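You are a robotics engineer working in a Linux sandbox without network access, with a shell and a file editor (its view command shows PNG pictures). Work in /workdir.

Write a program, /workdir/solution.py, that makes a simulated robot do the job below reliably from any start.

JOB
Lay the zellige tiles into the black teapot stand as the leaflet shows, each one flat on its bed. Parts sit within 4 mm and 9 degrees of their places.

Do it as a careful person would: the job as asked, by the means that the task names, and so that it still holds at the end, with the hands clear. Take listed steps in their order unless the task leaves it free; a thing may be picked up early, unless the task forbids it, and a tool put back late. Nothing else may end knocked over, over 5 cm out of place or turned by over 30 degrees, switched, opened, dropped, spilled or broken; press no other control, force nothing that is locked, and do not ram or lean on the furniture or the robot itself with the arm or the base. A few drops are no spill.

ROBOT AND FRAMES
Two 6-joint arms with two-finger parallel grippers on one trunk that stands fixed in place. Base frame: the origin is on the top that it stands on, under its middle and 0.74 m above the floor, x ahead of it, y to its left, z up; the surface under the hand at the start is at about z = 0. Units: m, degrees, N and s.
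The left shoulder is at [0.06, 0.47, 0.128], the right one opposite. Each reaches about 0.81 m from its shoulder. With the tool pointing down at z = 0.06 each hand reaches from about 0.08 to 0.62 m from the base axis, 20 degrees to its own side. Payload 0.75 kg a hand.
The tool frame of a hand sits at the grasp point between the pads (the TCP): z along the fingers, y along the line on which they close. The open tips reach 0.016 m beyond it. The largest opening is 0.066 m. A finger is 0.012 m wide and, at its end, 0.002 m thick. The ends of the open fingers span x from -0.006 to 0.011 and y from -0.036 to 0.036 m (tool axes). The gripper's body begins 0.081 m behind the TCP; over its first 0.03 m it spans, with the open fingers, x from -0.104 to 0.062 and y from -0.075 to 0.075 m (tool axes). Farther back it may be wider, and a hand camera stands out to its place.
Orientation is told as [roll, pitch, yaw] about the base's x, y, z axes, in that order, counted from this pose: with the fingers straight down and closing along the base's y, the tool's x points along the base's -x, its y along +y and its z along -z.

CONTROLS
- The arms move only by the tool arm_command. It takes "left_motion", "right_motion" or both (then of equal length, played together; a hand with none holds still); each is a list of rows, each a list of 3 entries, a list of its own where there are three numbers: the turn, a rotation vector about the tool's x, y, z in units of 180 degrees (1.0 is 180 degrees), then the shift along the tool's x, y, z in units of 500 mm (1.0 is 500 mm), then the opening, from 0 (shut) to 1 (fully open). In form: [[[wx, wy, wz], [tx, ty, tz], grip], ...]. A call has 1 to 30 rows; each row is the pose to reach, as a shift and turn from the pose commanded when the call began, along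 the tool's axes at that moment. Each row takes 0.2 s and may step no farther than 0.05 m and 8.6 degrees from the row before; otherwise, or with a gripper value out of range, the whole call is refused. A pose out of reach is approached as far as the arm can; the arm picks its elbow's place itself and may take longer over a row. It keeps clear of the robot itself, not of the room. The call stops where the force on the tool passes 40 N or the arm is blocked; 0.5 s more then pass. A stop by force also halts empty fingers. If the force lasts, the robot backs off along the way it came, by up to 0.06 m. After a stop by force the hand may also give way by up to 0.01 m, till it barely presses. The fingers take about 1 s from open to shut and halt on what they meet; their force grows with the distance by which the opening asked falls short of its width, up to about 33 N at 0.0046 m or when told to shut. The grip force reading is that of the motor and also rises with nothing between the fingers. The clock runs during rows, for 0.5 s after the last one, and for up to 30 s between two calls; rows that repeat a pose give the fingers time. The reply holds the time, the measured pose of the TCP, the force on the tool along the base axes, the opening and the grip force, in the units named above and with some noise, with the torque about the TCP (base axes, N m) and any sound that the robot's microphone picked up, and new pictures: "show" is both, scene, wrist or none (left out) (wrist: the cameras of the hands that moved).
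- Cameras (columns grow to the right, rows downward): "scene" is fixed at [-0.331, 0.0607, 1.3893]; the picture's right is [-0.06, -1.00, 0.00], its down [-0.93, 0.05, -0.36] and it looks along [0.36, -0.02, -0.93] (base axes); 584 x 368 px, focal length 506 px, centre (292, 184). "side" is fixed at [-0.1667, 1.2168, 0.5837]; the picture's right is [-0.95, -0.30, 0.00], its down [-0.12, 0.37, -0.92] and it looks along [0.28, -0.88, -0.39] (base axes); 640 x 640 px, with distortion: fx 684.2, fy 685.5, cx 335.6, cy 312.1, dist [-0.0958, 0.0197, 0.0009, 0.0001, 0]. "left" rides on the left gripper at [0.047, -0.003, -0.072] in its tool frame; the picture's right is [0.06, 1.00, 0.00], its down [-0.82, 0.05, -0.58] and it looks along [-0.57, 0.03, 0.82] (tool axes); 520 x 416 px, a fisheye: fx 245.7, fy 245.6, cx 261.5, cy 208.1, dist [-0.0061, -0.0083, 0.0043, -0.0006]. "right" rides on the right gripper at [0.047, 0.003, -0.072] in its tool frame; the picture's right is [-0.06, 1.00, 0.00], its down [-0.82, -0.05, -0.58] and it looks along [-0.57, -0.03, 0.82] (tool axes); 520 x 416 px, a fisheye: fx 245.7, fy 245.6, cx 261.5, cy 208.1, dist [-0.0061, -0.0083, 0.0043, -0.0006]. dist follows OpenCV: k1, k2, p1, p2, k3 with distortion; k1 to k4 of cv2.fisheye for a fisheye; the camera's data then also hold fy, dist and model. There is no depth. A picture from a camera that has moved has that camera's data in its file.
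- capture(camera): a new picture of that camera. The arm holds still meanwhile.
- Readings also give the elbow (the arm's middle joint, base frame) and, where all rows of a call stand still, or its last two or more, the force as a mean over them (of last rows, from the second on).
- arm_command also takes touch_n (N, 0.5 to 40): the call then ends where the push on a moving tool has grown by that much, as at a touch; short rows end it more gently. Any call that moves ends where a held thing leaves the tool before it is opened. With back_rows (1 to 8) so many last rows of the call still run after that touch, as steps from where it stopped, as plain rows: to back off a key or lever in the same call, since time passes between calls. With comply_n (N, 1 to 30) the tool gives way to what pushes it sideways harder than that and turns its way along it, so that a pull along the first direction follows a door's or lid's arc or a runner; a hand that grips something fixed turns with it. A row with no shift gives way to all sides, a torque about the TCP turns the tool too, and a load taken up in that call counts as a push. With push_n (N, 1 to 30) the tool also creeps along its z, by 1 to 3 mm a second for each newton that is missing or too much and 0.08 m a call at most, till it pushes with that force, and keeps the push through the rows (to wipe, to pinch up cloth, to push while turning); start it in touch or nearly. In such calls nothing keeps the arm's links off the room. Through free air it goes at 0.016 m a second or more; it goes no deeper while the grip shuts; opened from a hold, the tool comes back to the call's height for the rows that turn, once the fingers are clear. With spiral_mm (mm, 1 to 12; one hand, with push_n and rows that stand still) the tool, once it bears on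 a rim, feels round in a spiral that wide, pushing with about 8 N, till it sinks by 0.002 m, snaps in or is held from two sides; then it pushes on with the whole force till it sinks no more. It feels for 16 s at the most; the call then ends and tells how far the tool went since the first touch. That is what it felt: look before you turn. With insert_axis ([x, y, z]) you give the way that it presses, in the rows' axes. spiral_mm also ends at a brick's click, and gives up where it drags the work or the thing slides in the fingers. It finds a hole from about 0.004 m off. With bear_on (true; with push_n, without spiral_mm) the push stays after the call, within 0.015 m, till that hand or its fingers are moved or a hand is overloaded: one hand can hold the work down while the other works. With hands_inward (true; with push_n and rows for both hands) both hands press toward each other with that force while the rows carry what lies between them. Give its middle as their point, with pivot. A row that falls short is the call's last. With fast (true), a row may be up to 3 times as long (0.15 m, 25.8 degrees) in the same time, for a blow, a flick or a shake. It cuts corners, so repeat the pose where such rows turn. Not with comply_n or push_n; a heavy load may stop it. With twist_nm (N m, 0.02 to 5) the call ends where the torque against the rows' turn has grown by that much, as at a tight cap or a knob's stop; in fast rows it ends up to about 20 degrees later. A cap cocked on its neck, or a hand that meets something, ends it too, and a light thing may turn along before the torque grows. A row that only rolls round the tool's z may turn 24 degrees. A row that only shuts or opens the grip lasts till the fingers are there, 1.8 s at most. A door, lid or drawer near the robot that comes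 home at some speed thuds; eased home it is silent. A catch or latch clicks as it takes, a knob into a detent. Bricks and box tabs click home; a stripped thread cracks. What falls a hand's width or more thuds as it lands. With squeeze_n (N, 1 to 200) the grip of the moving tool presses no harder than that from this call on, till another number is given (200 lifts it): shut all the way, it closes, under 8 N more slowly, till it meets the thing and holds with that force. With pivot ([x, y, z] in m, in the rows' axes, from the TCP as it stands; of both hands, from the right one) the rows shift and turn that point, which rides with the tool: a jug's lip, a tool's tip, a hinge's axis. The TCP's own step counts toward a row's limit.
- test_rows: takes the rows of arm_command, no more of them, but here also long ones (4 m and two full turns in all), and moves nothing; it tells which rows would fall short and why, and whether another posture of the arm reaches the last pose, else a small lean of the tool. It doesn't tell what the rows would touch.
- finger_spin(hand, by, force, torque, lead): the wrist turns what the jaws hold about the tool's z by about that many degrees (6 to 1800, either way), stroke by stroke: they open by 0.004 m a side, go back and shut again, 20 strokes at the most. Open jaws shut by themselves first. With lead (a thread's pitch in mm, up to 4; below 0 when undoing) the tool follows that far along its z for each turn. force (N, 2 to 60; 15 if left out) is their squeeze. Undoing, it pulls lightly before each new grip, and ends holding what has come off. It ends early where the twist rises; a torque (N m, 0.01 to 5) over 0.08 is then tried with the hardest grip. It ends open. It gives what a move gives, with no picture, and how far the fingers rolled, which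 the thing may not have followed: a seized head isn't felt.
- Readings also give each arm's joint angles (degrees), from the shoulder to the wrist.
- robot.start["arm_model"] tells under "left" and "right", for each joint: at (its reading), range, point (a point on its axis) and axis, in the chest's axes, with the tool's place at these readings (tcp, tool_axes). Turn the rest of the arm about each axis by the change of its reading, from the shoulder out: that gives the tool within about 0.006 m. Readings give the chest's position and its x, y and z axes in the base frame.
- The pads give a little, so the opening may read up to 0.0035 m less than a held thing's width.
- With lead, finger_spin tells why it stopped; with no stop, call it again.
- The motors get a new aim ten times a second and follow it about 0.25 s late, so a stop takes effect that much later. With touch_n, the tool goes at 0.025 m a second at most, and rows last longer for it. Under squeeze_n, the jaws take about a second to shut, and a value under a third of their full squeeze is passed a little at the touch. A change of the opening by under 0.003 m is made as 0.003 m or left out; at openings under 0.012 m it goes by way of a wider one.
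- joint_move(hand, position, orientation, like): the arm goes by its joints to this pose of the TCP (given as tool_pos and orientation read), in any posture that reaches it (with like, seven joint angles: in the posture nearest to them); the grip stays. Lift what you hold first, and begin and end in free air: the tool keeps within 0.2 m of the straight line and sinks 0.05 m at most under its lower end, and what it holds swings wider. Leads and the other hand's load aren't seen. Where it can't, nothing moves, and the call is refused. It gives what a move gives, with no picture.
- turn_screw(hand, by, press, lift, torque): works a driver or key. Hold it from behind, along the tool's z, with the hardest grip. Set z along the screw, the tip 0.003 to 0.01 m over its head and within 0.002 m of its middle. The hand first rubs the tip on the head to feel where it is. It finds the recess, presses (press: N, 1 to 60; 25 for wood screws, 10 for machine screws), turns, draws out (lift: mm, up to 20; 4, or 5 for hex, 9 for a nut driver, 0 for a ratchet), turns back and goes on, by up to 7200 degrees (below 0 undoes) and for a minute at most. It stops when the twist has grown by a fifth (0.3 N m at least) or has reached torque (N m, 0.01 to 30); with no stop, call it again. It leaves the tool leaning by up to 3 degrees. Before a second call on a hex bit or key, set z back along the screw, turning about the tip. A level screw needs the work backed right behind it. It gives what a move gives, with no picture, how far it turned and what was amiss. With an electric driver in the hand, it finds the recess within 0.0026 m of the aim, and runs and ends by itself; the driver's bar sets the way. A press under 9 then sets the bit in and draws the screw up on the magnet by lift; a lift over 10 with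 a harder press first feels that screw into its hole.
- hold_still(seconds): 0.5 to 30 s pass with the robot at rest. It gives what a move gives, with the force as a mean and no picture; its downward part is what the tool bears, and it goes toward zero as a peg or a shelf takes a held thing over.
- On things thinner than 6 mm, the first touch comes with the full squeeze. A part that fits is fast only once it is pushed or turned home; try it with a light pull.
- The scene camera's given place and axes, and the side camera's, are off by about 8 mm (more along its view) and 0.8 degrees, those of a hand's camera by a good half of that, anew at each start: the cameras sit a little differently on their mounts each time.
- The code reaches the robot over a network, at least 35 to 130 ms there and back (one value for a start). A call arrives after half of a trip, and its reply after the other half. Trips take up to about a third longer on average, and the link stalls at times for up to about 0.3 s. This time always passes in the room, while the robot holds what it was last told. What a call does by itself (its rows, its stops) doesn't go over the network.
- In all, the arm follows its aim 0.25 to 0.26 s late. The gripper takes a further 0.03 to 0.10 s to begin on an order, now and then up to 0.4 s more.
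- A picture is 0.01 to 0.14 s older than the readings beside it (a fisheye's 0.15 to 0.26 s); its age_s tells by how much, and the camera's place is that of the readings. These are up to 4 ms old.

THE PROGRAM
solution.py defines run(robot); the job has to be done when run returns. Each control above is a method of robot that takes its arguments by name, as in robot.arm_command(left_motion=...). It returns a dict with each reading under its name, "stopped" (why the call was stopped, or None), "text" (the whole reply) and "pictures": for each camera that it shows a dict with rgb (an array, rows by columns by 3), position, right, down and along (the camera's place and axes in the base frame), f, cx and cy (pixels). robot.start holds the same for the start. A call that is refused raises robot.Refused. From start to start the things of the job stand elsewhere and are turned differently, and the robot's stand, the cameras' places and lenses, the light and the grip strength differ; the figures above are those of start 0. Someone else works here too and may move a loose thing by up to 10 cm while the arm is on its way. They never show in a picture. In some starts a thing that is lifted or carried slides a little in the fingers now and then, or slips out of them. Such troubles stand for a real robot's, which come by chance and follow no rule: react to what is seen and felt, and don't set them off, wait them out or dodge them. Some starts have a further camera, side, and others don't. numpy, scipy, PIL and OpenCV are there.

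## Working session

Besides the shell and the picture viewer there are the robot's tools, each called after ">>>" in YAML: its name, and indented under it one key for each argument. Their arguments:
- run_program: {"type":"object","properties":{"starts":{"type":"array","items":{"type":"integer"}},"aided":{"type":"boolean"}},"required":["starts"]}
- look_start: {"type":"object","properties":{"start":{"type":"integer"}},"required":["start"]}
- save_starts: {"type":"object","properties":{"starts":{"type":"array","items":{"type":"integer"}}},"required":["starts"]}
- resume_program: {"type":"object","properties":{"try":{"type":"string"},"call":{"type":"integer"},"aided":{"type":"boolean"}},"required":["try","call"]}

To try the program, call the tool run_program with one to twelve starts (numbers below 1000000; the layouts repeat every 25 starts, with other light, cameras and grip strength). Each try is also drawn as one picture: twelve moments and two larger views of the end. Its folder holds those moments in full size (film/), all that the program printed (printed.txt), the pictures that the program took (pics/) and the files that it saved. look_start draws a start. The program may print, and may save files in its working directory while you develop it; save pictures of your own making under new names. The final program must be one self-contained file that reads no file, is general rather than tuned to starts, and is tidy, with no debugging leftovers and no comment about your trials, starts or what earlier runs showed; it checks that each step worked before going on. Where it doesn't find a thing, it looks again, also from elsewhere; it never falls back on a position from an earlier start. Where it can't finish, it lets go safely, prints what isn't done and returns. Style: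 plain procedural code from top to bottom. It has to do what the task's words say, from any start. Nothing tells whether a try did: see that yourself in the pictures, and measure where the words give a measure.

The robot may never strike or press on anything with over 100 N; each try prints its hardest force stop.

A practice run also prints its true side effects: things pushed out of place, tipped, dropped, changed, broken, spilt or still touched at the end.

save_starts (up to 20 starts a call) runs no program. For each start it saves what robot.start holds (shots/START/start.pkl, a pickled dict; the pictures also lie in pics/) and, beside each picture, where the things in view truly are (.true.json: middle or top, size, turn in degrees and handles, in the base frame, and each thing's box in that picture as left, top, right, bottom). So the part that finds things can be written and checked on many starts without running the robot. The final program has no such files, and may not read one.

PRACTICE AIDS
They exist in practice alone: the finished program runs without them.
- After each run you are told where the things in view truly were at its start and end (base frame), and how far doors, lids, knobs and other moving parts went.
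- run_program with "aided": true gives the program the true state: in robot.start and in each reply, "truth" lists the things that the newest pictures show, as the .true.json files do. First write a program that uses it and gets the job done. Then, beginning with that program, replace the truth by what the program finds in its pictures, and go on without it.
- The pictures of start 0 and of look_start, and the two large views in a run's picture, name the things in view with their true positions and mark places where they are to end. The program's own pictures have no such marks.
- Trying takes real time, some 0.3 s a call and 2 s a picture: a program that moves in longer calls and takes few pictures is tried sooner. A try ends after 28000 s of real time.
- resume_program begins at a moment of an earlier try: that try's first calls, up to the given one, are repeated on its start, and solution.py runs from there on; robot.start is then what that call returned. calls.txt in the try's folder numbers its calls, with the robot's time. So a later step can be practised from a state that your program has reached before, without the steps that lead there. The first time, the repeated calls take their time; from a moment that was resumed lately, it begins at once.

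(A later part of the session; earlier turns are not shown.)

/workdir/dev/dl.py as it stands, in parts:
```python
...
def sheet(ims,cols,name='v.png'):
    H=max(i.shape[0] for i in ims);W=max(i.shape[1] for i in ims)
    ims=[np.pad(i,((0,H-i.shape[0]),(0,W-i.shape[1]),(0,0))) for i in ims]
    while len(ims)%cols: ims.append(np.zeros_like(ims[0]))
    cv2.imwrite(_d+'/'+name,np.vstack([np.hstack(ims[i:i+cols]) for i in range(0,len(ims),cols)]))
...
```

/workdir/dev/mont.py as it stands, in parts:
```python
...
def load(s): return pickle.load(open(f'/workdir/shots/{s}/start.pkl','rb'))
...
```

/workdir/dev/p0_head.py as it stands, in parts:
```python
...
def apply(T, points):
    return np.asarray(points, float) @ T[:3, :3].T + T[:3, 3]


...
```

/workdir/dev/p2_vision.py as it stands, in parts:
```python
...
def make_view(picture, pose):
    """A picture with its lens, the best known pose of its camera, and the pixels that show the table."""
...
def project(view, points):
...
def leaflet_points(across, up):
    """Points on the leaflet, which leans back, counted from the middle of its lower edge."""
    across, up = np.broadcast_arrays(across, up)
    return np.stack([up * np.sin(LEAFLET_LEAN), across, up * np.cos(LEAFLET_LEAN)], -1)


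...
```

```bash
cd /workdir/dev; cat p6_tiles.py p7_plan.py p8_work.py p9_run.py hook.py
```

```text
# ---------------------------------------------------------------- finding the loose tiles

CELL = 1.5 * MM
# Where the fingertips go for a survey (x, y on the arm's own side) and the way the camera faces; the later rounds are for what is missing.
SURVEYS = [[(0.28, 0.1, -90), (0.28, 0.31, -90), (0.28, 0.52, -90)],
           [(0.4, 0.25, 0), (0.14, 0.2, -160), (0.42, 0.5, 20), (0.22, 0.56, 150), (0.25, 0.0, -60)]]


def glazes(rgb, seen):
    """Which cells of a map have the colour of each kind of tile, and which that of the wood."""
    r, g, b = np.moveaxis(np.log(rgb + 8), -1, 0)
    greenness, blueness = g - (r + b) / 2, b - r
    usual = np.median(rgb[seen & (blueness <= np.percentile(blueness[seen], 60))], 0)
    filled = np.where((seen & (rgb[..., 0] > 0.45 * usual[0]))[..., None], rgb, usual).astype(np.uint8)
    local = np.log(cv2.resize(cv2.medianBlur(filled[::4, ::4].copy(), 15), rgb.shape[1::-1]) + 8.0)
    paler = blueness - (local[..., 2] - local[..., 0])
    masks = {"star": (greenness > 0.16) & (paler < -0.1) & (r > local[..., 0]),
             "blue": (b - g > 0.1) & (b > local[..., 2] - 0.3),
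             "green": (greenness > 0.13) & (paler > 0.3) & (g > local[..., 1] - 0.6)}
    masks["white"] = (b > local[..., 2] + 0.42) & (paler > 0.12) & ~masks["blue"] & ~masks["green"]
    return {kind: mask & seen for kind, mask in masks.items()}, (np.abs(paler) < 0.22) & (np.abs(greenness) < 0.13) & seen


def stencil(kind, yaw, side_shift):
    """Plus where a map shows a tile's glaze, top and side, and minus in a band around that."""
    inside = np.zeros((57, 57), np.uint8)
    outline = apply(flat(0, 0, 0, yaw), at_height(OUTLINE[kind], 0))[:, :2]
    for share in (-0.5, 0, 0.5):
        cv2.fillPoly(inside, [np.round(((outline + share * side_shift) / CELL + 28) * 8).astype(np.int32)], 1, shift=3)
    band = cv2.dilate(inside, cv2.getStructuringElement(cv2.MORPH_ELLIPSE, (7, 7))) - inside
    return ((inside - 1.0 * band) / inside.sum()).astype(np.float32)


def fit_lying(view, kind, pose, slack, height_slack=1.5 * MM):
    """Fits a tile that lies flat, from a pose that may be off by the slack."""
    reach = max(slack * view.focal[0] / np.linalg.norm(pose[:3, 3] - view.pose[:3, 3]), 2.5)
    spread = [2 * slack, 2 * slack, height_slack, 0.5 * DEG, 0.5 * DEG, 10 * DEG]
    return fit_pose(view, lambda eye: tile_edges(kind, eye), pose, spread, np.geomspace(reach, 1.5, 4))


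def spot_tiles(view, z, centre, half, allowed):
    """The tiles that lie with their tops at a height, in a window and there only where allowed(places) says so."""
    rgb, seen, places = top_view(view, centre, (half, half), CELL, z)
    masks, wood = glazes(rgb, seen)
    eye, tiles, open_ground = view.pose[:3, 3], [], allowed(places)
    for kind, mask in masks.items():
        area = cv2.contourArea((OUTLINE[kind] / CELL).astype(np.float32))
        votes = np.pad(np.float32(2.0 * mask - seen), 60)
        _, _, boxes, middles = cv2.connectedComponentsWithStats(np.uint8(mask & open_ground))
        for (left, top, width, height, size), middle in zip(boxes[1:], middles[1:]):
            if not 0.5 * area < size < 4 * area:
                continue
            side_shift = (eye[:2] - places[int(middle[1]), int(middle[0])]) * GLAZE / (eye[2] - z)
            window = votes[top + 32:top + height + 88, left + 32:left + width + 88].copy()
            yaws = np.arange(0, SYMMETRY[kind], 7.5 * DEG)
            stencils = [stencil(kind, yaw, side_shift) for yaw in yaws]
            for _ in range(int(size / area / 1.8) + 1):
                scores = np.array([cv2.matchTemplate(window, s, cv2.TM_CCORR) for s in stencils])
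                turn, row, col = np.unravel_index(np.argmax(scores), scores.shape)
                window[row:row + 57, col:col + 57][stencils[turn] > 0] = -1
                if scores.max() < 0.75:
                    break
                place = places[top + row, left + col] - side_shift / 2
                flips = (0, np.pi) if SYMMETRY[kind] > np.pi else (0,)
                pose, share, count = max((fit_lying(view, kind, flat(*place, z, yaws[turn] + flip), 3 * MM) for flip in flips),
                                         key=lambda fit: fit[2])
                around = np.abs(np.linalg.norm(places[::3, ::3] - place, axis=-1) - 40 * MM) < 5 * MM
                if share > 0.55 and count > 30:
                    tiles.append(SimpleNamespace(kind=kind, pose=pose, seen_from=np.linalg.norm(pose[:3, 3] - eye),
                                                 on_wood=wood[::3, ::3][around].sum() > 0.4 * seen[::3, ::3][around].sum(),
                                                 dbg=(scores.max(), share, count)))
    return tiles


def cover_leaflet(world, view):
    half = LEAFLET_WIDTH / 2 + 10 * MM
    cover(view, apply(world.leaflet, leaflet_points([half, half, -half, -half], [0, LEAFLET_HEIGHT, LEAFLET_HEIGHT, 0])), 1)


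def note_tiles(world, view):
    """Brings the list of loose tiles up to date with a picture."""
    def on_table(places):
        near = np.linalg.norm(places - eye[:2], axis=-1) < 1.15 * eye[2]
        beside_stand = np.linalg.norm(places - world.stand[:2, 3], axis=-1) > STAND_RADIUS
        return near & beside_stand & (np.abs(places[..., 0] - 0.27) < 0.45) & (np.abs(places[..., 1]) < 0.78)

    eye = view.pose[:3, 3]
    cover_leaflet(world, view)
    found = [tile for tile in spot_tiles(view, THICK, eye[:2], 1.2 * eye[2], on_table) if tile.on_wood]
    for tile in found:
        same = [old for old in world.loose if gap(old.pose, tile.pose) < (25 if old.kind == tile.kind else 12) * MM]
        if all(tile.seen_from < 1.3 * old.seen_from for old in same):
            world.loose = [old for old in world.loose if not any(old is other for other in same)] + [tile]
    return found

# ---------------------------------------------------------------- choosing tile, arm, grip and slot

# Slots by kind, in the stand's frame: distance from the middle and direction.
SLOTS = {"star": [(0.0, 0.0)],
         "blue": [(47.3 * MM, (0.5 + k) * EIGHTH) for k in (0, 2, 4, 6)],
         "green": [(47.3 * MM, (0.5 + k) * EIGHTH) for k in (1, 3, 5, 7)],
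         "white": [(58.5 * MM, k * EIGHTH) for k in range(8)]}
# The fingers take the star by two notches and the others by two parallel sides. A diamond is taken high up, because its
# neighbours leave no room for a finger.
GRIP_YAWS = {"star": (np.arange(8) + 0.5) * EIGHTH, "blue": (0, np.pi), "green": (0, np.pi), "white": np.array([1, -1, 7, -7]) * EIGHTH / 2}
GRIP_WIDTH = {"star": 49.7 * MM, "blue": 21.9 * MM, "green": 21.9 * MM, "white": 19.8 * MM}
GRIP_DEPTH = {"star": 10 * MM, "blue": 9 * MM, "green": 9 * MM, "white": 6 * MM}
HOVER = 42 * MM


def slot_pose(slot, outward=0.0, bottom=BED_Z):
    return flat(*polar(slot[0] + outward, slot[1]), bottom + THICK, slot[1])


def grip_pose(kind, yaw, pitch=0.0, lean=0.0):
    """The tool's pose in the frame of the tile that it takes."""
    along = -2 * MM if kind in ("blue", "green") else 0
    return pointing_down(along, 0, 3 * MM * abs(np.sin(pitch)) - GRIP_DEPTH[kind], yaw, pitch, lean)


def strain(world, arm, T):
    """How awkward it is for the arm to work at a pose and just above it; infinite where it cannot."""
    above = shifted(T, z=HOVER if tips_of(T)[2] < THICK else 30 * MM)
    if not (in_range(arm, above) and in_range(arm, T)):
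        return np.inf
    room, q = min(clearance(world, T), clearance(world, above)), joints_for(arm, above)
    if room < 2 * MM:
        return np.inf
    return 6 * max(0, 1 - room / (35 * MM)) ** 2 + max(0, 1.5 - q[2] / (25 * DEG)) + 0.4 * (q[5] / np.pi) ** 2


def crowding(world, tile, T):
    """How much the other tiles are in the way of the open fingers."""
    reach = GRIP_WIDTH[tile.kind] / 2 + 11 * MM
    fingers = apply(T, [FINGERTIPS + (x, y, 0) for x in (-5 * MM, 5 * MM) for y in (-reach, reach)])
    room = min([-cv2.pointPolygonTest(np.float32(OUTLINE[other.kind]), tuple(point[:2]), True)
                for other in world.loose if other is not tile and gap(other.pose, T) < 0.1
                for point in apply(inv(other.pose), fingers)], default=1)
    return 5 * np.clip(1 - room / (6 * MM), 0, 2)


def best_slot(world, arm, kind, grip):
    """The free slot that the arm serves best with this grip: strain, slot, and the tile's turn in it."""
    return min(((strain(world, arm, world.stand @ slot_pose(slot) @ flat(0, 0, 0, turn) @ grip), slot, turn)
                for slot in SLOTS[kind] if slot not in world.laid for turn in np.arange(0, 2 * np.pi - 0.01, SYMMETRY[kind])))


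def best_stopover(world, arm, kind, grip):
    """A free place on the table from which one of the arms can take the tile on to a slot."""
    onward = [(other, grip_pose(kind, yaw)) for other in world.arms for yaw in GRIP_YAWS[kind][:4]]
    onward = [(other, next_grip, best_slot(world, other, kind, next_grip)[0]) for other, next_grip in onward]
    options = []
    for x, y in itertools.product(np.arange(0.08, 0.46, 0.03), np.arange(-0.33, 0.34, 0.03)):
        place = flat(x, y, THICK, 0)
        room = min([gap(place, world.stand) - 0.085] + [gap(place, tile.pose) for tile in world.loose])
        if room > 62 * MM and np.linalg.norm((x, y) - arm.shoulder[:2]) < 0.6:
            for pose in (flat(x, y, THICK, yaw) for yaw in np.arange(6) * 60 * DEG):
                cost = strain(world, arm, pose @ grip) + 20 * max(0, 0.085 - room)
                if cost < min(options, default=(np.inf,))[0]:
                    cost += min(last + strain(world, other, pose @ next_grip) for other, next_grip, last in onward if last < np.inf)
                    options.append((cost, x, y, yaw_of(pose)))
    cost, x, y, yaw = min(options, default=(np.inf, 0, 0, 0))
    return flat(x, y, THICK, yaw) if cost < np.inf else None


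def plan(world, kind):
    """The easiest next tile of a kind, with the arm and the grip to take it by."""
    jobs, tiles = [], [tile for tile in world.loose if tile.kind == kind]
    tilts = [(pitch * DEG, lean * DEG) for pitch in (0, -10, 10, -22, 22) for lean in (0, -11, 11)]
    for arm, yaw, (pitch, lean) in itertools.product(world.arms, GRIP_YAWS[kind], tilts):
        grip, onward = grip_pose(kind, yaw, pitch, lean), None
        for tile in tiles:
            cost = strain(world, arm, tile.pose @ grip)
            if cost < np.inf:
                if onward is None:
                    onward = min(best_slot(world, arm, kind, grip_pose(kind, yaw, pitch))[0] + 8 * abs(pitch), 7)
                cost += onward + crowding(world, tile, tile.pose @ grip) + 6 * abs(pitch) + 25 * abs(lean) + gap(tool_pose(arm), tile.pose)
                jobs.append(SimpleNamespace(cost=cost, arm=arm, tile=tile, grip=grip, level_grip=grip_pose(kind, yaw, pitch), direct=onward < 7))
    return min(jobs, key=lambda job: job.cost, default=None)

# ---------------------------------------------------------------- taking and laying a tile

def survey(world, wanted, rounds):
    """Looks over the table until so many loose tiles of each kind are known."""
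    for stops in rounds:
        for arm in sorted(world.arms, key=lambda arm: -gap(tool_pose(arm), resting_pose(arm))):
            for x, y, yaw in stops:
                goal = pointing_down(x, y * arm.side, 0.28, yaw * DEG * arm.side)
                missing = any(sum(tile.kind == kind for tile in world.loose) < count for kind, count in wanted.items())
                if missing and in_range(arm, goal) and clearance(world, goal) > 20 * MM:
                    call_up(world, arm)
                    rise(arm)
                    travel(world, arm, goal)
                    note_tiles(world, look(arm))


def forget(world, tile):
    world.loose = [other for other in world.loose if other is not tile]


def take(world, job):
    """Takes a tile from the table and lifts it; gives its pose in the hand, or None if it does not lie as expected."""
    arm, kind = job.arm, job.tile.kind
    call_up(world, arm)
    rise(arm)
    arm.grip = min((GRIP_WIDTH[kind] + 15 * MM) / FULL_OPENING, 1)
    travel(world, arm, shifted(job.tile.pose @ job.grip, z=HOVER))
    forget(world, job.tile)
    found = [tile for tile in note_tiles(world, look(arm)) if tile.kind == kind and gap(tile.pose, job.tile.pose) < 15 * MM]
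    if not found:
        return None
    tile = found[0]
    turn = wrap(yaw_of(tile.pose) - yaw_of(job.tile.pose), SYMMETRY[kind])
    if abs(turn) > 12 * DEG:
        return None
    pose = flat(*tile.pose[:3, 3], yaw_of(job.tile.pose) + turn)
    settle(arm, shifted(pose @ job.grip, z=GRIP_DEPTH[kind] + 8 * MM), 2.5 * MM, 3 * MM)
    pose, share, _ = fit_lying(look(arm), kind, pose, 2.5 * MM, 0.7 * MM)
    if share < 0.5:
        return None
    goal = flat(*pose[:3, 3], yaw_of(pose)) @ job.grip
    settle(arm, shifted(goal, z=GRIP_DEPTH[kind] + 4 * MM), 2.5 * MM, 4.5 * MM)
    settle(arm, goal, 1.8 * MM, 0.7 * MM)
    slip = apply(inv(goal), tips_of(tool_pose(arm))) - FINGERTIPS
    set_opening(arm, 0)
    forget(world, tile)
    if not is_holding(arm, kind):
        raise Setback(f"the fingers did not close on the {kind} tile")
    nudge(arm, shifted(tool_pose(arm), z=CRUISE_Z - tips_of(goal)[2]))
    return frame((-slip[0], 0, -slip[2])) @ inv(job.level_grip)


def is_holding(arm, kind):
    return -5 * MM < arm.opening - GRIP_WIDTH[kind] < 2.5 * MM


def see_held(view, arm, kind, held):
    """The tile's pose in the hand, which may have changed since the last look."""
    if not is_holding(arm, kind):
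        raise Setback(f"the {kind} tile left the fingers")
    tool = tool_pose(arm)
    spread = [2 * MM, 2 * MM, 0.7 * MM, 1 * DEG, 1.5 * DEG, 2 * DEG]
    pose, share, _ = fit_pose(view, lambda eye: tile_edges(kind, eye), tool @ held, spread, (7, 4, 2.5, 1.5))
    if share < 0.5:
        raise Setback(f"the {kind} tile sits badly in the fingers")
    return inv(tool) @ pose


def fit_stand(world, view, expected, slack):
    laid = list(world.laid.values())
    heights = height_map(laid)
    spread = [2 * slack, 2 * slack, 1.5 * MM, 0.7 * DEG, 0.7 * DEG, 2 * DEG]
    return fit_pose(view, lambda eye: stand_edges(laid, heights, eye), expected, spread, np.geomspace(slack / (0.5 * MM), 1.5, 5))


def let_go(arm, kind, margin):
    set_opening(arm, GRIP_WIDTH[kind] + 2 * margin)
    nudge(arm, shifted(tool_pose(arm), z=12 * MM))
    rise(arm)


def put_down(world, arm, kind, held, place):
    """Sets the tile down on the table."""
    travel(world, arm, shifted(place @ inv(held), z=CRUISE_Z - 8 * MM))
    view = look(arm)
    held = see_held(view, arm, kind, held)
    settle(arm, shifted(place @ inv(held), z=8 * MM), 5 * MM, 3 * MM)
    settle(arm, shifted(place @ inv(held), z=0.3 * MM), 5 * MM, 1 * MM)
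    world.loose.append(SimpleNamespace(kind=kind, pose=place, seen_from=1))
    let_go(arm, kind, 6 * MM)


def lay(world, arm, kind, held, slot, turn):
    """Lowers the tile over the rim, slides it in between its neighbours, and lets it down on the bed."""
    def goal(outward, bottom):
        return seen_at @ slot_pose(slot, outward, bottom) @ flat(0, 0, 0, turn) @ inv(held)

    outward = {"star": 0, "white": 8 * MM}.get(kind, 5 * MM)
    seen_at = world.stand
    travel(world, arm, goal(outward, 48 * MM))
    for stage, slack in (("down", 6 * MM), ("in", 2.5 * MM), ("home", 2 * MM)):
        view = look(arm)
        held = see_held(view, arm, kind, held)
        seen_at, share, count = fit_stand(world, covered_by_tile(view, kind, tool_pose(arm) @ held), seen_at, slack)
        if share < 0.55 or count < 60:
            raise Setback("the stand is not where it was")
        if stage == "down":
            settle(arm, goal(outward, 39 * MM), 2 * MM, 2.5 * MM)
            settle(arm, goal(outward, 29.7 * MM), 2 * MM, 1.5 * MM)
        elif stage == "in":
            settle(arm, goal(0, 29.3 * MM), 1.2 * MM, 1.5 * MM)
        else:
            settle(arm, goal(0, 28.7 * MM), 0.7 * MM, 1.5 * MM)
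    bottom = BED_Z + 0.7 * MM
    if kind == "white":
        bottom += THICK + 0.5 * MM - min(apply(inv(seen_at) @ goal(0, BED_Z), [TIP_FRONT, TIP_REAR])[:, 2]) + BED_Z
    else:
        nudge(arm, goal(0, 24 * MM))
    settle(arm, goal(0, bottom), 1.5 * MM, 0.9 * MM)
    let_go(arm, kind, 6 * MM if kind == "star" else 3 * MM)
    world.laid[slot] = (kind, slot_pose(slot))
    view = look(arm)


def run(robot):
    world = set_up(robot)
    survey(world, {kind: len(slots) for kind, slots in SLOTS.items()}, SURVEYS)
    for kind, slots in SLOTS.items():
        for _ in range(4 * len(slots) + 4):
            if all(slot in world.laid for slot in slots):
                break
            job = plan(world, kind)
            if job is None:
                survey(world, {kind: 1}, SURVEYS)
                continue
            held = take(world, job)
            if held is None:
                continue
            if job.direct:
                lay(world, job.arm, kind, held, *best_slot(world, job.arm, kind, job.level_grip)[1:])
            else:
                put_down(world, job.arm, kind, held, best_stopover(world, job.arm, kind, job.level_grip))

# ======== dev hooks
import pickle,time,traceback,io
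np.set_printoptions(precision=1,suppress=True,linewidth=200)
G=SimpleNamespace(log=[],pics=[],world=None,n=0,calls=0)
def LOG(*a): G.log.append(' '.join(str(x) for x in a))
def tw(T): return twist_of(T)*[1000,1000,1000,1/DEG,1/DEG,1/DEG]
def _wrap(name,post=None,pre=None):
    f=globals()[name]
    def g(*a,**k):
        if pre: pre(*a,**k)
        o=f(*a,**k)
        if post: post(o,*a,**k)
        return o
    globals()[name]=g
def _look(v,arm):
    p=dict(arm.reply['pictures'][arm.name]); p['rgb']=cv2.imencode('.png',np.asarray(p['rgb'],np.uint8))[1]
    w=G.world; v.idx=len(G.pics)
    G.pics.append(dict(pic=p,tool=tool_pose(arm),mount=arm.mount,opening=arm.opening,arm=arm.name,truth=arm.reply.get('truth'),time=arm.reply['time'],fits=[],call=G.calls,
        laid=dict(w.laid) if w else {},stand=w.stand if w else None,leaflet=w.leaflet if w else None))
    LOG(f'  pic {v.idx} call {G.calls} t={arm.reply["time"]:.0f} {arm.name} tips',tips_of(tool_pose(arm))*1000,'open',round(arm.opening*1000,1))
_wrap('look',_look)
def _send(o,arm,*a,**k):
    G.calls+=1
    if arm.reply['stopped']: LOG('  STOP call',G.calls,arm.reply['stopped'],'|',arm.reply['text'][:300].replace('\n',' / '))
    for l in arm.reply['text'].split('\n'):
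        if 'sound' in l or 'heard' in l or 'thud' in l: LOG('  SOUND call',G.calls,l)
_wrap('send',_send)
def _jump(o,*a): G.calls+=1
_wrap('jump',_jump)
def _su(w,r): G.world=w; LOG('setup',[a.offsets/DEG for a in w.arms],tw(w.stand),tw(w.leaflet))
_wrap('set_up',_su)
_fp=fit_pose
def fit_pose(view,edges_at,pose,*a,**k):
    o=_fp(view,edges_at,pose,*a,**k)
    if G.world is not None and hasattr(view,'idx'):
        G.last=(o[1],o[2]); G.pics[view.idx]['fits'].append((o,moved_edges(o[0],edges_at(apply(inv(o[0]),view.pose[:3,3])))[:,:3].astype(np.float32)))
    return o
_wrap('survey',lambda o,w,*a:LOG('survey',{k:sum(t.kind==k for t in w.loose) for k in OUTLINE}))
_wrap('plan',lambda j,w,k:LOG('PLAN',k,None if j is None else (j.arm.name,round(j.cost,1),j.tile.pose[:3,3]*1000,round(yaw_of(j.tile.pose)/DEG),'tilt',round(180-tilt_of(j.grip)/DEG),'direct',j.direct,'room',round(clearance(w,j.tile.pose@j.grip)*1000))))
_wrap('take',lambda o,w,j:LOG(' take',None if o is None else tw(o@j.level_grip),round(j.arm.opening*1000,1)))
_wrap('see_held',lambda o,v,arm,kind,held:LOG('   held d',tw(inv(held)@o),np.array(G.last)*[100,1],'tile',(tool_pose(arm)@o)[:3,3]*1000,'tilt',round(tilt_of(tool_pose(arm)@o)/DEG,1)))
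_wrap('fit_stand',lambda o,w,v,e,s:LOG('   stand d',tw(inv(e)@o[0]),round(o[1],2),round(o[2])))
_st=settle
def settle(arm,goal,across,up):
    c=G.calls; o=_st(arm,goal,across,up); LOG('    settle z',round(tips_of(goal)[2]*1000,1),o,G.calls-c,pose_error(tool_pose(arm),goal)*[1000,1000,1000,1/DEG,1/DEG,1/DEG],'F',arm.reply[arm.name+'_force']); return o
def truth_errors(tr):
    st=[t for t in tr if 'stand' in t['name']]
    if not st: return
    S=flat(*st[0]['centre'][:2],0,st[0]['yaw']*DEG); out=[]
    for t in tr:
        if 'tile' not in t['name']: continue
        P=inv(S)@flat(*t['centre'],t['yaw']*DEG)
        if np.hypot(*P[:2,3])>0.12: continue
        k={'star':'star','peta':'blue','diam':'white'}[t['name'][:4]]
        sl=min(SLOTS[k]+(SLOTS['green'] if k=='blue' else []),key=lambda s:gap(slot_pose(s),P)); E=inv(slot_pose(sl))@P
        out.append(f"{t['name'][0]}({E[0,3]*1000:.1f},{E[1,3]*1000:.1f},{wrap(yaw_of(E),SYMMETRY[k])/DEG:.0f}d,z{t['centre'][2]*1000:.0f},t{t['tilt']})")
    return ' '.join(out)
def _lay(o,w,arm,kind,held,slot,turn):
    tr=arm.reply.get('truth'); LOG(' laid',kind,round(slot[1]/DEG,1),truth_errors(tr) if tr else '')
_wrap('lay',_lay)
_run=run
def run(robot):
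    t0=time.process_time()
    try: _run(robot)
    except BaseException: LOG(traceback.format_exc()); print(traceback.format_exc()[-600:])
    finally:
        open('log.txt','w').write('\n'.join(G.log)+'\n'); pickle.dump(G.pics,open('pics.pkl','wb'))
        print('laid',len(G.world.laid) if G.world else None,'pics',len(G.pics),'cpu',round(time.process_time()-t0))
```

```bash
cd /workdir/dev; cat t8c.py; cat dl.py; cat e10.py; cat ../runs/014_start0/log.txt | head -120
```

```text
from dl import *
from collections import Counter
R=pickle.load(open('../runs/017_start19/guard.pkl','rb'))
def data(name,S):
    B=[r for r in R if r[0]==name and ('body' in r[10] or r[9]==31)]
    P=np.array([r[8] for r in B]); P[:,:,:3,3]-=S; N=np.array([r[9] for r in B]); op=np.array([r[6]*.033 for r in B])
    i=np.arange(len(B)); k=np.clip(N-1,0,29); T=P[i,k].copy(); mid=(N>1)&(N<31); T[mid,:3,3]=(P[i,k][mid,:3,3]+P[i,k-1][mid,:3,3])/2
    return B,T,op,N,mid
Bd,Md=data('base',np.array([.06,-.47,0])),data('mast',np.zeros(3))
NB=7
def world(x,T,op):
    b=np.c_[x[:4*NB].reshape(NB,4),[1,1,1,0,0,0,0]]; b=np.r_[b,b*(1,-1,1,1,-1)]
    c=np.repeat(b[None,:,:3]*MM,len(T),0); c[:,:,1]+=op[:,None]*b[:,4]
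    return (np.einsum('nij,nkj->nki',T[:,:3,:3],c)+T[:,None,:3,3])*1000,b[:,3]
def box(w,front,half,top,rc):
    a=np.stack([w[...,0]-front+rc,np.abs(w[...,1])-half+rc],-1); h=np.linalg.norm(np.maximum(a,0),axis=-1)-rc; v=w[...,2]-top
    return np.hypot(np.maximum(h,0),np.maximum(v,0))+np.minimum(np.maximum(h,v),0)
def clr(x,D,mast):
    w,rad=world(x,D[1],D[2]); y=x[4*NB:]
    if mast:
        ws=w.copy(); ws[...,0]+=.33*w[...,2]
        d=np.array([box(w,*y[8:12]),box(ws,y[12],y[13],900,y[13])])
    else: d=np.array([box(w,*y[0:4]),box(w,*y[4:8])])
    E=d.min(0)-rad; return E.min(1),E.argmin(1)%NB,d[:,np.arange(len(E)),E.argmin(1)].argmin(0)
x0=np.array([3,2,8,8, 2,6,-18,14, -5,10,-45,20, 0,50,-95,28, 47,0,-90,25, -85,10,-115,38,  0,0,-200,45,  105,105,90,70, 50,50,170,40,  60,55,110,40, 45,28.])
lo=np.full(len(x0),-np.inf); lo[3:4*NB:4]=6
def one(x,D,m):
    c=clr(x,D,m)[0]; N=D[3]; return np.where(N==31,np.minimum(c,0),np.where(N==1,np.maximum(c,0),c))
sig=np.r_[np.full(4*NB,3.),np.full(14,10.)]
res=lambda x:np.r_[one(x,Bd,0),one(x,Md,1),(x-x0)/sig]
rng=np.random.default_rng(0)
f=min((least_squares(res,np.maximum(x0+rng.normal(size=len(x0))*4*(j>0),lo+1),bounds=(lo,np.inf),loss='soft_l1',f_scale=3) for j in range(6)),key=lambda f:f.cost)
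print(f.x[:4*NB].reshape(-1,4).round(),f.x[4*NB:].round())
for D,m in ((Bd,0),(Md,1)):
    print(np.percentile(one(f.x,D,m),[0,1,5,25,50,75,95,99,100])); c,w,cyl=clr(f.x,D,m); print(Counter(zip(w[D[4]].tolist(),cyl[D[4]].tolist())))
import pickle, json, time, sys, os
_d=os.path.dirname(os.path.abspath(__file__))
import glob
for _f in sorted(glob.glob(_d+'/p[0-9]_*.py')): exec(compile(open(_f).read(),_f,'exec'))
np.set_printoptions(precision=2,suppress=True,linewidth=200)
import kin
def draw(view,edges_world,sc=2,im=None,col=(0,0,255),gam=.7):
    if im is None:
        im=cv2.resize(view.rgb[:,:,::-1],None,fx=sc,fy=sc,interpolation=cv2.INTER_CUBIC); im=(255*(np.clip(im,0,255)/255.)**gam).astype(np.uint8)
        m=cv2.resize(view.clear,None,fx=sc,fy=sc,interpolation=cv2.INTER_NEAREST)
        cs,_=cv2.findContours(m,cv2.RETR_LIST,cv2.CHAIN_APPROX_NONE); cv2.drawContours(im,cs,-1,(255,255,0),1)
    if len(edges_world):
        for u in project(view,edges_world[:,:3]):
            cv2.circle(im,tuple(int(round(v)) for v in (u+.5)*sc-.5),1 if sc>2 else 0,col,-1)
    return im
def sheet(ims,cols,name='v.png'):
    H=max(i.shape[0] for i in ims);W=max(i.shape[1] for i in ims)
    ims=[np.pad(i,((0,H-i.shape[0]),(0,W-i.shape[1]),(0,0))) for i in ims]
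    while len(ims)%cols: ims.append(np.zeros_like(ims[0]))
    cv2.imwrite(_d+'/'+name,np.vstack([np.hstack(ims[i:i+cols]) for i in range(0,len(ims),cols)]))
def scatter(xs,ys,xr,yr,title='',cs=None,W=330,H=330,grid=(.5,.5)):
    im=np.full((H,W,3),255,np.uint8); X=lambda x:int((x-xr[0])/(xr[1]-xr[0])*W); Y=lambda y:int(H-(y-yr[0])/(yr[1]-yr[0])*H)
    for g in np.arange(np.ceil(xr[0]/grid[0])*grid[0],xr[1],grid[0]): cv2.line(im,(X(g),0),(X(g),H),(120,)*3 if abs(g)<1e-6 else (225,)*3)
    for g in np.arange(np.ceil(yr[0]/grid[1])*grid[1],yr[1],grid[1]): cv2.line(im,(0,Y(g)),(W,Y(g)),(120,)*3 if abs(g)<1e-6 else (225,)*3)
    pal=[(200,0,0),(0,0,220),(0,150,0),(0,160,200),(160,0,160)]
    for i,(x,y) in enumerate(zip(xs,ys)): cv2.circle(im,(X(x),Y(y)),2,pal[0 if cs is None else int(cs[i])%5],-1)
    cv2.putText(im,title,(3,14),0,.5,(0,0,0),1); cv2.rectangle(im,(0,0),(W-1,H-1),0); return im
import re,pickle
def run(robot):
    a=make_arm(robot,'right'); S=a.shoulder[:2]; rng=np.random.default_rng(0); R=[]
    def probe(poses,grip):
        rows=[inv(forward(a,a.aim))@T for T in poses]
        return robot.test_rows(right_motion=[[(turn_of(T)/np.pi).tolist(),(T[:3,3]/.5).tolist(),grip] for T in rows])
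    for k in range(110):
        name='base' if k<80 else 'mast'
        c,az=(S,rng.uniform(-30,110)*DEG) if name=='base' else (np.zeros(2),rng.uniform(-120,0)*DEG)
        yaw=az+rng.uniform(-160,160)*DEG; grip=rng.choice([.53,.56,.9,1.]); q=joints_for(a,pointing_down(*(c+polar(.24,az)),.1,yaw))
        if abs(q[5])>155*DEG: continue
        a.grip=grip; jump(a,q)
        if abs(a.opening-grip*.066)>.003: set_opening(a,grip*.066)
        for j in range(9):
            t=rng.uniform(0,36)*DEG*(j>0); d=az-yaw+rng.normal()*40*DEG; pitch,lean=t*np.cos(d),np.clip(-t*np.sin(d),-20*DEG,20*DEG); z=rng.choice([.004,.004,.05])
            rs=np.linspace(.206,.09,30)-(.04 if name=='mast' else 0)
            P=[pointing_down(*(c+polar(x,az)),z,yaw,pitch,lean) for x in rs]
            r=probe(P,float(grip)); key=[k for k in r if 'fall short' in k]
            t=str(r[key[0]]) if key else ''; n=int(re.search(r'\d+',t).group()) if key else 31
            R.append((name,az,yaw,pitch,lean,z,grip,rs,np.array(P),n,t))
    pickle.dump(R,open('guard.pkl','wb'))
  pic 0 call 3 t=4 left tips [300.4 458.4 235.8] open 66.0
  pic 1 call 6 t=8 right tips [ 300.1 -458.2  235.9] open 66.0
  pic 2 call 10 t=16 left tips [219.3 151.9 201.9] open 66.0
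  pic 3 call 12 t=20 left tips [198.   11.  100.3] open 66.0
  pic 4 call 14 t=26 left tips [335.8  73.1 158.9] open 66.0
  pic 5 call 16 t=32 left tips [119.3 348.7 243.8] open 66.0
  pic 6 call 18 t=38 left tips [270.3  74.2  79.5] open 66.0
  pic 7 call 20 t=44 left tips [437.2  87.4 119.5] open 66.0
  pic 8 call 23 t=54 right tips [ 213.4 -153.7  200.6] open 66.0
  pic 9 call 25 t=58 right tips [191.1  -7.   98.7] open 66.0
  pic 10 call 27 t=65 right tips [333.3 -67.1 159.4] open 66.0
  pic 11 call 29 t=71 right tips [ 120.6 -347.4  242.9] open 66.0
  pic 12 call 31 t=77 right tips [266.5 -68.5  79.7] open 66.0
  pic 13 call 33 t=83 right tips [427.1 -97.4 117.9] open 66.0
setup [array([-0.2,  0.2, -0.3,  1.8,  0.3,  0.8]), array([-0.1, -0.1, -0.4,  1.2, -0.9, -4.4])] [287.7   2.3   0.    0.    0.    0.4] [526.7 -25.7   0.    0.    0.    2. ]
  pic 14 call 35 t=88 right tips [280.8 -99.4 274.1] open 66.0
  pic 15 call 37 t=92 right tips [ 276.8 -311.9  284.5] open 66.0
  pic 16 call 39 t=96 right tips [ 278.6 -520.9  283.4] open 66.0
  pic 17 call 42 t=105 left tips [279.9  99.8 278.8] open 66.0
  pic 18 call 44 t=109 left tips [279.2 309.4 281. ] open 66.0
survey {'star': 1, 'blue': 4, 'green': 4, 'white': 8}
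PLAN star ('right', np.float64(0.4), array([442.2, -73.1,  16.1]), 7, 'tilt', 0, 'direct', np.True_, 'room', 52)
  pic 19 call 47 t=118 right tips [439.7 -72.2  43.7] open 66.0
    settle z 25.2 True 1 [-0.3 -0.5  1.3  0.2  0.1  0.1] F [5.0, 4.4, -0.1]
  pic 20 call 49 t=120 right tips [441.2 -75.2  23.7] open 66.0
    settle z 21.1 True 0 [-0.2 -0.3 -2.6  0.2  0.1  0.1] F [4.2, 4.5, 1.4]
    settle z 7.1 True 3 [-1.3 -0.2 -0.7 -0.  -0.1  0.1] F [-5.7, -4.6, 0.2]
 take [ 0.5 -0.   0.7  0.   0.  -0. ] 50.5
  pic 21 call 56 t=130 right tips [286.    5.4  53.5] open 50.5
   held d [-0.2  0.1 -0.2  0.1 -0.7 -0.6] [68.1 75.5] tile [285.6   5.1  62.6] tilt 0.7
   stand d [ 0.1 -0.2  0.2 -0.1 -0.3  0. ] 0.74 432
    settle z 46.1 True 1 [ 1.6  0.6 -0.5  0.1  0.4 -0.1] F [3.2, 8.9, -1.3]
    settle z 36.8 True 3 [-0.  -0.2  1.   0.5 -0.1 -0.1] F [-1.9, -4.9, -0.3]
  pic 22 call 61 t=137 right tips [288.    2.8  35.8] open 50.2
   held d [ 0.1  0.1 -0.  -0.4  0.1  0.1] [68.  75.5] tile [287.8   2.7  44.9] tilt 0.9
   stand d [ 0.2  0.   0.2 -0.1 -0.  -0. ] 0.71 413
    settle z 36.6 True 0 [ 0.  -0.3  0.8  0.8 -0.2 -0.2] F [-2.2, -3.9, -0.5]
  pic 23 call 62 t=138 right tips [288.1   2.8  35.8] open 50.2
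   held d [ 0.  -0.   0.  -0.  -0.1 -0. ] [68.8 76.4] tile [287.9   2.7  44.9] tilt 1.0
   stand d [-0.  -0.1 -0.   0.   0.   0. ] 0.72 418
    settle z 36.0 True 0 [-0.1 -0.3  0.2  0.8 -0.1 -0.2] F [-2.6, -3.7, -0.2]
    settle z 25.7 True 2 [ 0.5 -0.1  0.1  0.2 -0.2 -0.1] F [1.1, 2.9, 1.1]
  pic 24 call 69 t=148 right tips [289.1   0.3  57. ] open 61.1
 laid star 0.0 s(-1.0,0.0,0d,z25,t0)
PLAN blue ('left', np.float64(0.2), array([405. , 243.8,  16.4]), 133, 'tilt', 0, 'direct', np.True_, 'room', 70)
  pic 25 call 72 t=155 left tips [406.6 239.6  50.6] open 37.0
 take None 37.0
PLAN blue ('left', np.float64(0.0), array([367. , 211.5,  15.7]), 133, 'tilt', 0, 'direct', np.True_, 'room', 103)
  pic 26 call 75 t=159 left tips [368.2 211.   47.9] open 37.0
    settle z 24.2 True 1 [-0.1 -0.1 -0.2 -0.  -0.   0.3] F [1.4, -0.4, 2.2]
  pic 27 call 77 t=162 left tips [368.  210.3  24.1] open 37.0
    settle z 20.0 True 0 [ 0.  -0.  -4.1 -0.  -0.   0.6] F [0.6, -0.2, 1.9]
    settle z 7.0 True 6 [ 0.  -0.1  0.   0.2  0.5 -0.2] F [1.2, -1.2, 2.0]
 take [-0.1  0.  -0.   0.   0.   0. ] 20.8
  pic 28 call 87 t=175 left tips [266.4  48.5  55.7] open 20.8
   held d [-3.2  0.1  0.3 -0.3  0.7  0.2] [86.6 40.7] tile [266.8  47.3  65. ] tilt 0.7
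   stand d [ 0.2 -0.1 -0.3 -0.1 -0.1 -0. ] 0.73 390
    settle z 45.3 True 1 [-0.1  0.7  0.5  0.1  0.7  0.1] F [-0.1, 0.0, 2.2]
    settle z 36.0 True 3 [-0.5 -0.3  1.7 -0.4  0.7  0.2] F [3.6, -5.7, -1.4]
  pic 29 call 92 t=182 left tips [267.4  52.   34.4] open 20.8
   held d [ 0.   0.   0.  -0.3  0.4 -0.1] [91.6 43.1] tile [267.8  50.7  43.8] tilt 1.2
   stand d [-0.   0.1  0.2  0.  -0.1 -0. ] 0.69 298
    settle z 35.8 True 1 [-0.1 -0.1 -0.3 -0.2  0.8  0. ] F [-2.9, 7.1, -0.8]
  pic 30 call 94 t=184 left tips [269.   47.3  36.1] open 20.8
   held d [ 0.  -0.  -0.1 -0.2  0.2  0. ] [91.3 42.9] tile [269.3  46.   45.4] tilt 1.2
   stand d [ 0.1  0.1 -0.2  0.1  0.1  0. ] 0.68 330
    settle z 35.2 True 0 [-0.   0.1 -0.9  0.   1.1  0. ] F [-3.9, 7.1, -0.3]
    settle z 24.9 True 2 [ 0.4  0.5  0.7 -1.   0.4  0. ] F [0.3, -1.1, -2.6]
  pic 31 call 101 t=193 left tips [268.2  47.7  56.8] open 28.1
 laid blue 112.5 s(-1.0,0.0,0d,z25,t0) p(0.6,0.7,-0d,z25,t0)
PLAN blue ('left', np.float64(0.3), array([342.2, 160.6,  16.7]), 12, 'tilt', 0, 'direct', np.True_, 'room', 101)
  pic 32 call 103 t=197 left tips [341.3 159.1  53.2] open 37.0
    settle z 24.1 True 1 [ 0.6 -1.   0.2  0.1 -0.2 -0.3] F [0.8, -0.7, 2.6]
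  pic 33 call 105 t=200 left tips [338.9 160.4  23.7] open 37.0
    settle z 20.1 True 0 [ 0.4 -0.8 -3.6  0.1 -0.2 -0.4] F [0.4, 0.2, 2.2]
    settle z 7.1 True 1 [ 1.  -0.1 -0.  -0.2 -0.  -0. ] F [-0.3, -0.4, 1.7]
 take [-0.9  0.   0.   0.   0.   0. ] 20.8
  pic 34 call 110 t=208 left tips [334.9  21.   55.7] open 20.8
   held d [ 1.1  0.1  0.4 -0.1 -1.1 -0.3] [92.9 41.8] tile [338.5  22.6  65.1] tilt 1.0
   stand d [ 0.2  0.4 -0.5  0.1  0.1  0. ] 0.74 563
    settle z 45.2 True 1 [-0.8  1.1 -1.1  0.2  0.8  0.1] F [1.5, -2.0, 2.1]
    settle z 35.9 True 1 [ 1.2 -0.6  0.9 -0.7  0.2  0.2] F [1.0, -0.3, 2.0]
  pic 35 call 113 t=212 left tips [331.   21.9  34.7] open 20.8
   held d [-0.   0.   0.2 -0.2 -0.2  0.1] [98.9 44.5] tile [334.8  23.4  44.3] tilt 0.8
   stand d [ 0.1 -0.  -0.1  0.1 -0.2 -0.1] 0.69 487
    settle z 35.3 True 4 [-0.4  0.4 -0.1  0.1 -0.5 -0.3] F [3.6, -5.1, -2.6]
  pic 36 call 118 t=218 left tips [328.1  18.8  35.8] open 20.8
   held d [ 0.  -0.  -0.  -0.   0.1  0. ] [96.6 43.5] tile [332.   20.5  45.2] tilt 0.5
   stand d [ 0.1 -0.1  0.2  0.1  0.   0. ] 0.7 494
    settle z 34.9 True 0 [-0.3  0.4 -0.9  0.3 -0.5 -0.3] F [3.1, -4.3, -2.4]
    settle z 24.6 True 3 [-0.3  1.   0.7  0.1 -0.7 -0.3] F [2.8, -3.1, -2.3]
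  pic 37 call 126 t=229 left tips [328.   17.9  57.5] open 28.1
 laid blue 22.5 s(-1.0,0.0,0d,z25,t0) p(-0.1,-1.1,0d,z25,t0) p(0.6,0.7,-0d,z25,t0)
PLAN blue ('right', np.float64(0.4), array([ 156.9, -311.7,   15.9]), -13, 'tilt', 0, 'direct', np.True_, 'room', 35)
  pic 38 call 129 t=239 right tips [ 153.7 -311.4   52.7] open 37.3
    settle z 25.1 True 1 [-0.4 -1.3 -0.5 -0.3  0.2 -0.1] F [0.0, -0.6, 2.5]
  pic 39 call 131 t=242 right tips [ 155.  -309.7   25.5] open 37.3
    settle z 21.4 True 0 [ 0.  -1.4 -4.  -0.3  0.2 -0.4] F [-0.1, 0.1, 2.1]
    settle z 8.4 True 1 [ 0.  -1.1 -0.2  0.  -0.   0. ] F [-1.3, 0.2, 2.6]
 take [0.3 0.  0.2 0.  0.  0. ] 21.1
  pic 40 call 136 t=253 right tips [305.7 -44.7  52.6] open 20.8
   held d [-0.4  0.1 -0.3 -0.  -0.3  0.4] [89.  30.3] tile [306.6 -46.4  61.1] tilt 0.6
   stand d [ 0.2 -0.1 -0.  -0.4 -0.2  0. ] 0.73 361
    settle z 46.9 True 1 [-0.3 -1.3 -0.8 -0.  -0.   0. ] F [-3.8, -6.0, -0.6]
    settle z 37.6 True 7 [-0.3  0.9  1.8  0.4  0.2  0.3] F [1.2, 0.8, -3.0]
  pic 41 call 145 t=264 right tips [307.8 -44.5  36. ] open 20.8
   held d [-0.3 -0.2 -0.  -0.2 -0.1  0.1] [92.6 31.5] tile [308.3 -46.   44.6] tilt 0.9
   stand d [ 0.  -0.1  0.2  0.1 -0.1  0. ] 0.69 317
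    settle z 37.4 True 1 [ 0.3  0.8 -0.2  0.1  0.1 -0.2] F [-0.1, -0.5, -2.3]
  pic 42 call 147 t=266 right tips [305.4 -40.2  37.9] open 20.8
   held d [ 0.1  0.2 -0.1 -0.  -0.2 -0.6] [83.6 30.9] tile [306.1 -41.8  46.3] tilt 0.8
   stand d [-0.1  0.   0.  -0.1  0.1 -0. ] 0.69 327
    settle z 36.9 True 3 [ 0.1  0.2  0.2 -0.1  0.4  0.3] F [3.8, 8.5, -1.0]
    settle z 26.6 True 1 [-0.4 -0.2 -0.8  0.3  0.2  0.3] F [0.0, -0.4, 1.4]
  pic 43 call 156 t=278 right tips [304.8 -40.6  58.2] open 28.1
 laid blue 292.5 s(-1.0,0.0,0d,z25,t0) p(-0.1,-1.1,0d,z25,t0) p(0.6,0.7,-0d,z25,t0) p(0.2,-0.2,-1d,z25,t0)
PLAN blue ('right', np.float64(0.5), array([  98.1, -206.6,   16.2]), 131, 'tilt', 0, 'direct', np.True_, 'room', 69)
  pic 44 call 158 t=282 right tips [  99.4 -205.9   55.2] open 37.0
 take None 37.0
PLAN blue ('right', np.float64(0.1), array([ 100.5, -209.3,   16.6]), -50, 'tilt', 0, 'direct', np.True_, 'room', 69)
```

View /workdir/start0/pics/000_scene.png

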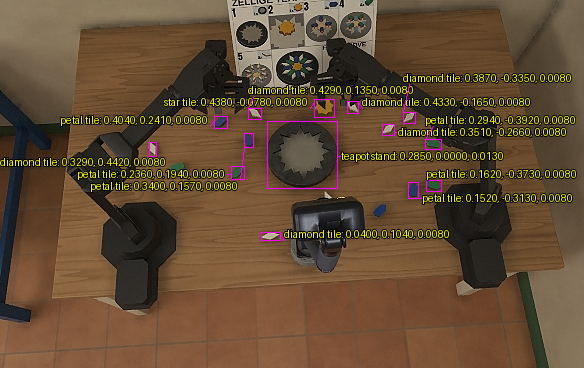

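```bash
cd /workdir/dev; cat lf1.py | head -40; ls ../runs; ls ../runs/014_start0 ../runs/014_start0/film; ls -la /workdir; cat ../shots/0/pics/000_scene.true.json | head -c 1500; for i in $(seq 0 19); do python3 -c "
import json
d=json.load(open('../shots/$i/pics/000_scene.true.json'))
d=d if isinstance(d,list) else d.get('things',d)
print($i,[(t['yaw'],t['centre']) for t in d if 'stand' in t['name']])"; done
```

```text
from dl import *
import lib
def view(s,cam):
    p=pickle.load(open(f'../shots/{s}/start.pkl','rb'))['pictures'][cam]; return make_view(p,given_pose(p))
def corners(x,y,yaw,w,h,lean):
    return apply(flat(x,y,0,yaw),[(h*np.sin(lean),w/2,h*np.cos(lean)),(h*np.sin(lean),-w/2,h*np.cos(lean)),(0,-w/2,0),(0,w/2,0)])
obs={1:[(717,-5),(848,28),(819,116),(718,68)],2:[(1259,298),(1352,206),(1307,180),(1230,255)],4:[(227,337),(360,376),(330,468),(216,424)],5:[(645,357),(770,320),(779,398),(668,428)],
 11:[(1618,686),(1741,649),(1752,730),(1647,761)],18:[(1119,1283),(1251,1282),(1251,1358),(1134,1364)],12:[(1*205,1186),(133,1053),(186,1063),(247,1161)],17:[(812,1541),(895,1447),(843,1421),(754,1497)]}
for s,o in obs.items():
    v=view(s,'scene'); o=(np.array(o)-(496*(s%4),313*(s//4)))/.85
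    f=least_squares(lambda x:(project(v,corners(*x))-o).ravel(),[.5,0,0,.35,.25,.6]); print(s,f.x*[1000,1000,1/DEG,1000,1000,1/DEG],np.abs(f.fun).max())
# mast: foot, knee
for s,uv in ((1,[(741,213)]),(2,[(1194,121)])): print(lib.onplane(pickle.load(open(f'../shots/{s}/start.pkl','rb'))['pictures']['scene'],view(s,'scene').pose,(np.array(uv)-(496*(s%4),0))/.85,0.03))
p=pickle.load(open('../shots/0/start.pkl','rb'))['pictures']['side']; T=given_pose(p)
for uv in [(427,346),(477,348),(452,322),(457,295),(520,155),(570,42),(573,0)]:
    d=lib.rays(p,T,uv); print(uv,(T[:3,3]-d*T[1,3]/d[1])*1000)
002_start1
003_start0
004_start0
005_start0
005_start2
006_start3
007_start3
008_start3
008_start4
009_start3
010_start3
011_start3
011_start4
012_start3
013_start12
013_start5
014_start0
015_start0
016_start19
017_start19
../runs/014_start0:
calls.txt
film
film.png
log.txt
pics
pics.pkl
printed.txt
solution.py

../runs/014_start0/film:
00_0s.png
01_25s.png
02_49s.png
03_77s.png
04_104s.png
05_136s.png
06_161s.png
07_200s.png
08_252s.png
09_314s.png
10_391s.png
11_459s.png
total 56
drwxr-xr-x  7 agent agent  4096 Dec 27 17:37 .
drwxr-xr-x 22 root  root   4096 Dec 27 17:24 ..
drwxr-xr-x  2 agent agent  4096 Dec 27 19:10 dev
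drwxr-xr-x  2 agent agent  4096 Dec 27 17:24 pics
drwxr-xr-x 22 agent agent  4096 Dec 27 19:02 runs
drwxr-xr-x 22 agent agent  4096 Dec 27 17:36 shots
-rw-r--r--  1 agent agent 27402 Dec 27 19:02 solution.py
drwxr-xr-x  3 agent agent  4096 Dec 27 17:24 start0
{"time_s": 0.0, "things": [{"name": "teapot stand", "centre": [0.285, 0.0, 0.013], "size": [0.208, 0.208, 0.026], "yaw": -90.0, "tilt": 0, "foot_top_z": [0.0, 0.026], "box": [267, 121, 337, 188]}, {"name": "star tile", "centre": [0.438, -0.078, 0.008], "size": [0.06, 0.06, 0.016], "yaw": -84.0, "tilt": 0, "foot_top_z": [0.0, 0.016], "box": [314, 99, 334, 117]}, {"name": "petal tile", "centre": [0.34, 0.157, 0.008], "size": [0.045, 0.022, 0.016], "yaw": 12.0, "tilt": 0, "foot_top_z": [0.0, 0.016], "box": [244, 133, 253, 147]}, {"name": "diamond tile", "centre": [0.329, 0.442, 0.008], "size": [0.051, 0.021, 0.016], "yaw": -155.0, "tilt": 0, "foot_top_z": [0.0, 0.016], "box": [149, 142, 156, 156]}, {"name": "diamond tile", "centre": [0.04, 0.104, 0.008], "size": [0.051, 0.021, 0.016], "yaw": 96.0, "tilt": 0, "foot_top_z": [0.0, 0.016], "box": [261, 232, 280, 240]}, {"name": "petal tile", "centre": [0.236, 0.194, 0.008], "size": [0.045, 0.022, 0.016], "yaw": 142.0, "tilt": 0, "foot_top_z": [0.0, 0.016], "box": [231, 166, 244, 179]}, {"name": "diamond tile", "centre": [0.433, -0.165, 0.008], "size": [0.051, 0.021, 0.016], "yaw": 39.0, "tilt": 0, "foot_top_z": [0.0, 0.016], "box": [347, 101, 358, 113]}, {"name": "diamond tile", "centre": [0.351, -0.266, 0.008], "size": [0.051, 0.021, 0.016], "yaw": 125.0, "tilt": 0, "foot_top_z": [0.0, 0.016], "box": [382, 124, 394, 135]}, {"name": "diamond tile", "centre": [0.476, 0.373, 0.008], "size": [0.051, 0.021, 0.016], "yaw": -34.0, "tilt":0 [(-90.0, [0.285, 0.0, 0.013])]
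1 [(-86.0, [0.29, -0.035, 0.013])]
2 [(-90.0, [0.285, 0.0, 0.013])]
3 [(-159.0, [0.33, 0.022, 0.013])]
4 [(-90.0, [0.285, 0.1, 0.013])]
5 [(-86.0, [0.257, 0.133, 0.013])]
6 [(-91.0, [0.29, -0.104, 0.013])]
7 [(-88.0, [0.274, 0.027, 0.013])]
8 [(-90.0, [0.285, -0.1, 0.013])]
9 [(-90.0, [0.285, 0.1, 0.013])]
10 [(112.0, [0.221, 0.127, 0.013])]
11 [(-95.0, [0.31, -0.029, 0.013])]
12 [(-86.0, [0.312, 0.075, 0.013])]
13 [(-73.0, [0.333, -0.002, 0.013])]
14 [(-168.0, [0.228, -0.001, 0.013])]
15 [(-90.0, [0.285, 0.1, 0.013])]
16 [(-84.0, [0.272, -0.129, 0.013])]
17 [(-90.0, [0.286, -0.106, 0.013])]
18 [(89.0, [0.268, 0.041, 0.013])]
19 [(-93.0, [0.277, -0.004, 0.013])]
```

```bash
cd /workdir/dev; cat > lf2.py <<'E'
from dl import *
P=pickle.load(open('../runs/014_start0/pics.pkl','rb'))
best=None
for i in (2,5,8,11):
    g=P[i]; p=dict(g['pic']); p['rgb']=cv2.imdecode(p['rgb'],1)
    v=make_view(p,g['tool']@g['mount']); L=P[20]['leaflet']
    a,u=np.meshgrid(np.linspace(.22,-.22,600),np.linspace(.31,-.01,440))
    px=project(v,apply(L,leaflet_points(a,u))).astype(np.float32)
    im=cv2.remap(p['rgb'],px[...,0],px[...,1],cv2.INTER_CUBIC)[:,:,::-1]
    best=[im] if best is None else best+[im]
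sheet(best,2)
E
python3 lf2.py; ls /workdir/pics ../runs/003_start0/pics | head -40
```

```text
../runs/003_start0/pics:
000_left.json
000_left.png
000_right.json
000_right.png
000_scene.json
000_scene.png
000_side.json
000_side.png
003_right.json
003_right.png
005_right.json
005_right.png
007_right.json
007_right.png
010_right.json
010_right.png
012_right.json
012_right.png
014_right.json
014_right.png
016_right.json
016_right.png
018_right.json
018_right.png
020_right.json
020_right.png
022_right.json
022_right.png
025_right.json
025_right.png
027_right.json
027_right.png
028_scene.json
028_scene.png
029_side.json
029_side.png

/workdir/pics:
```

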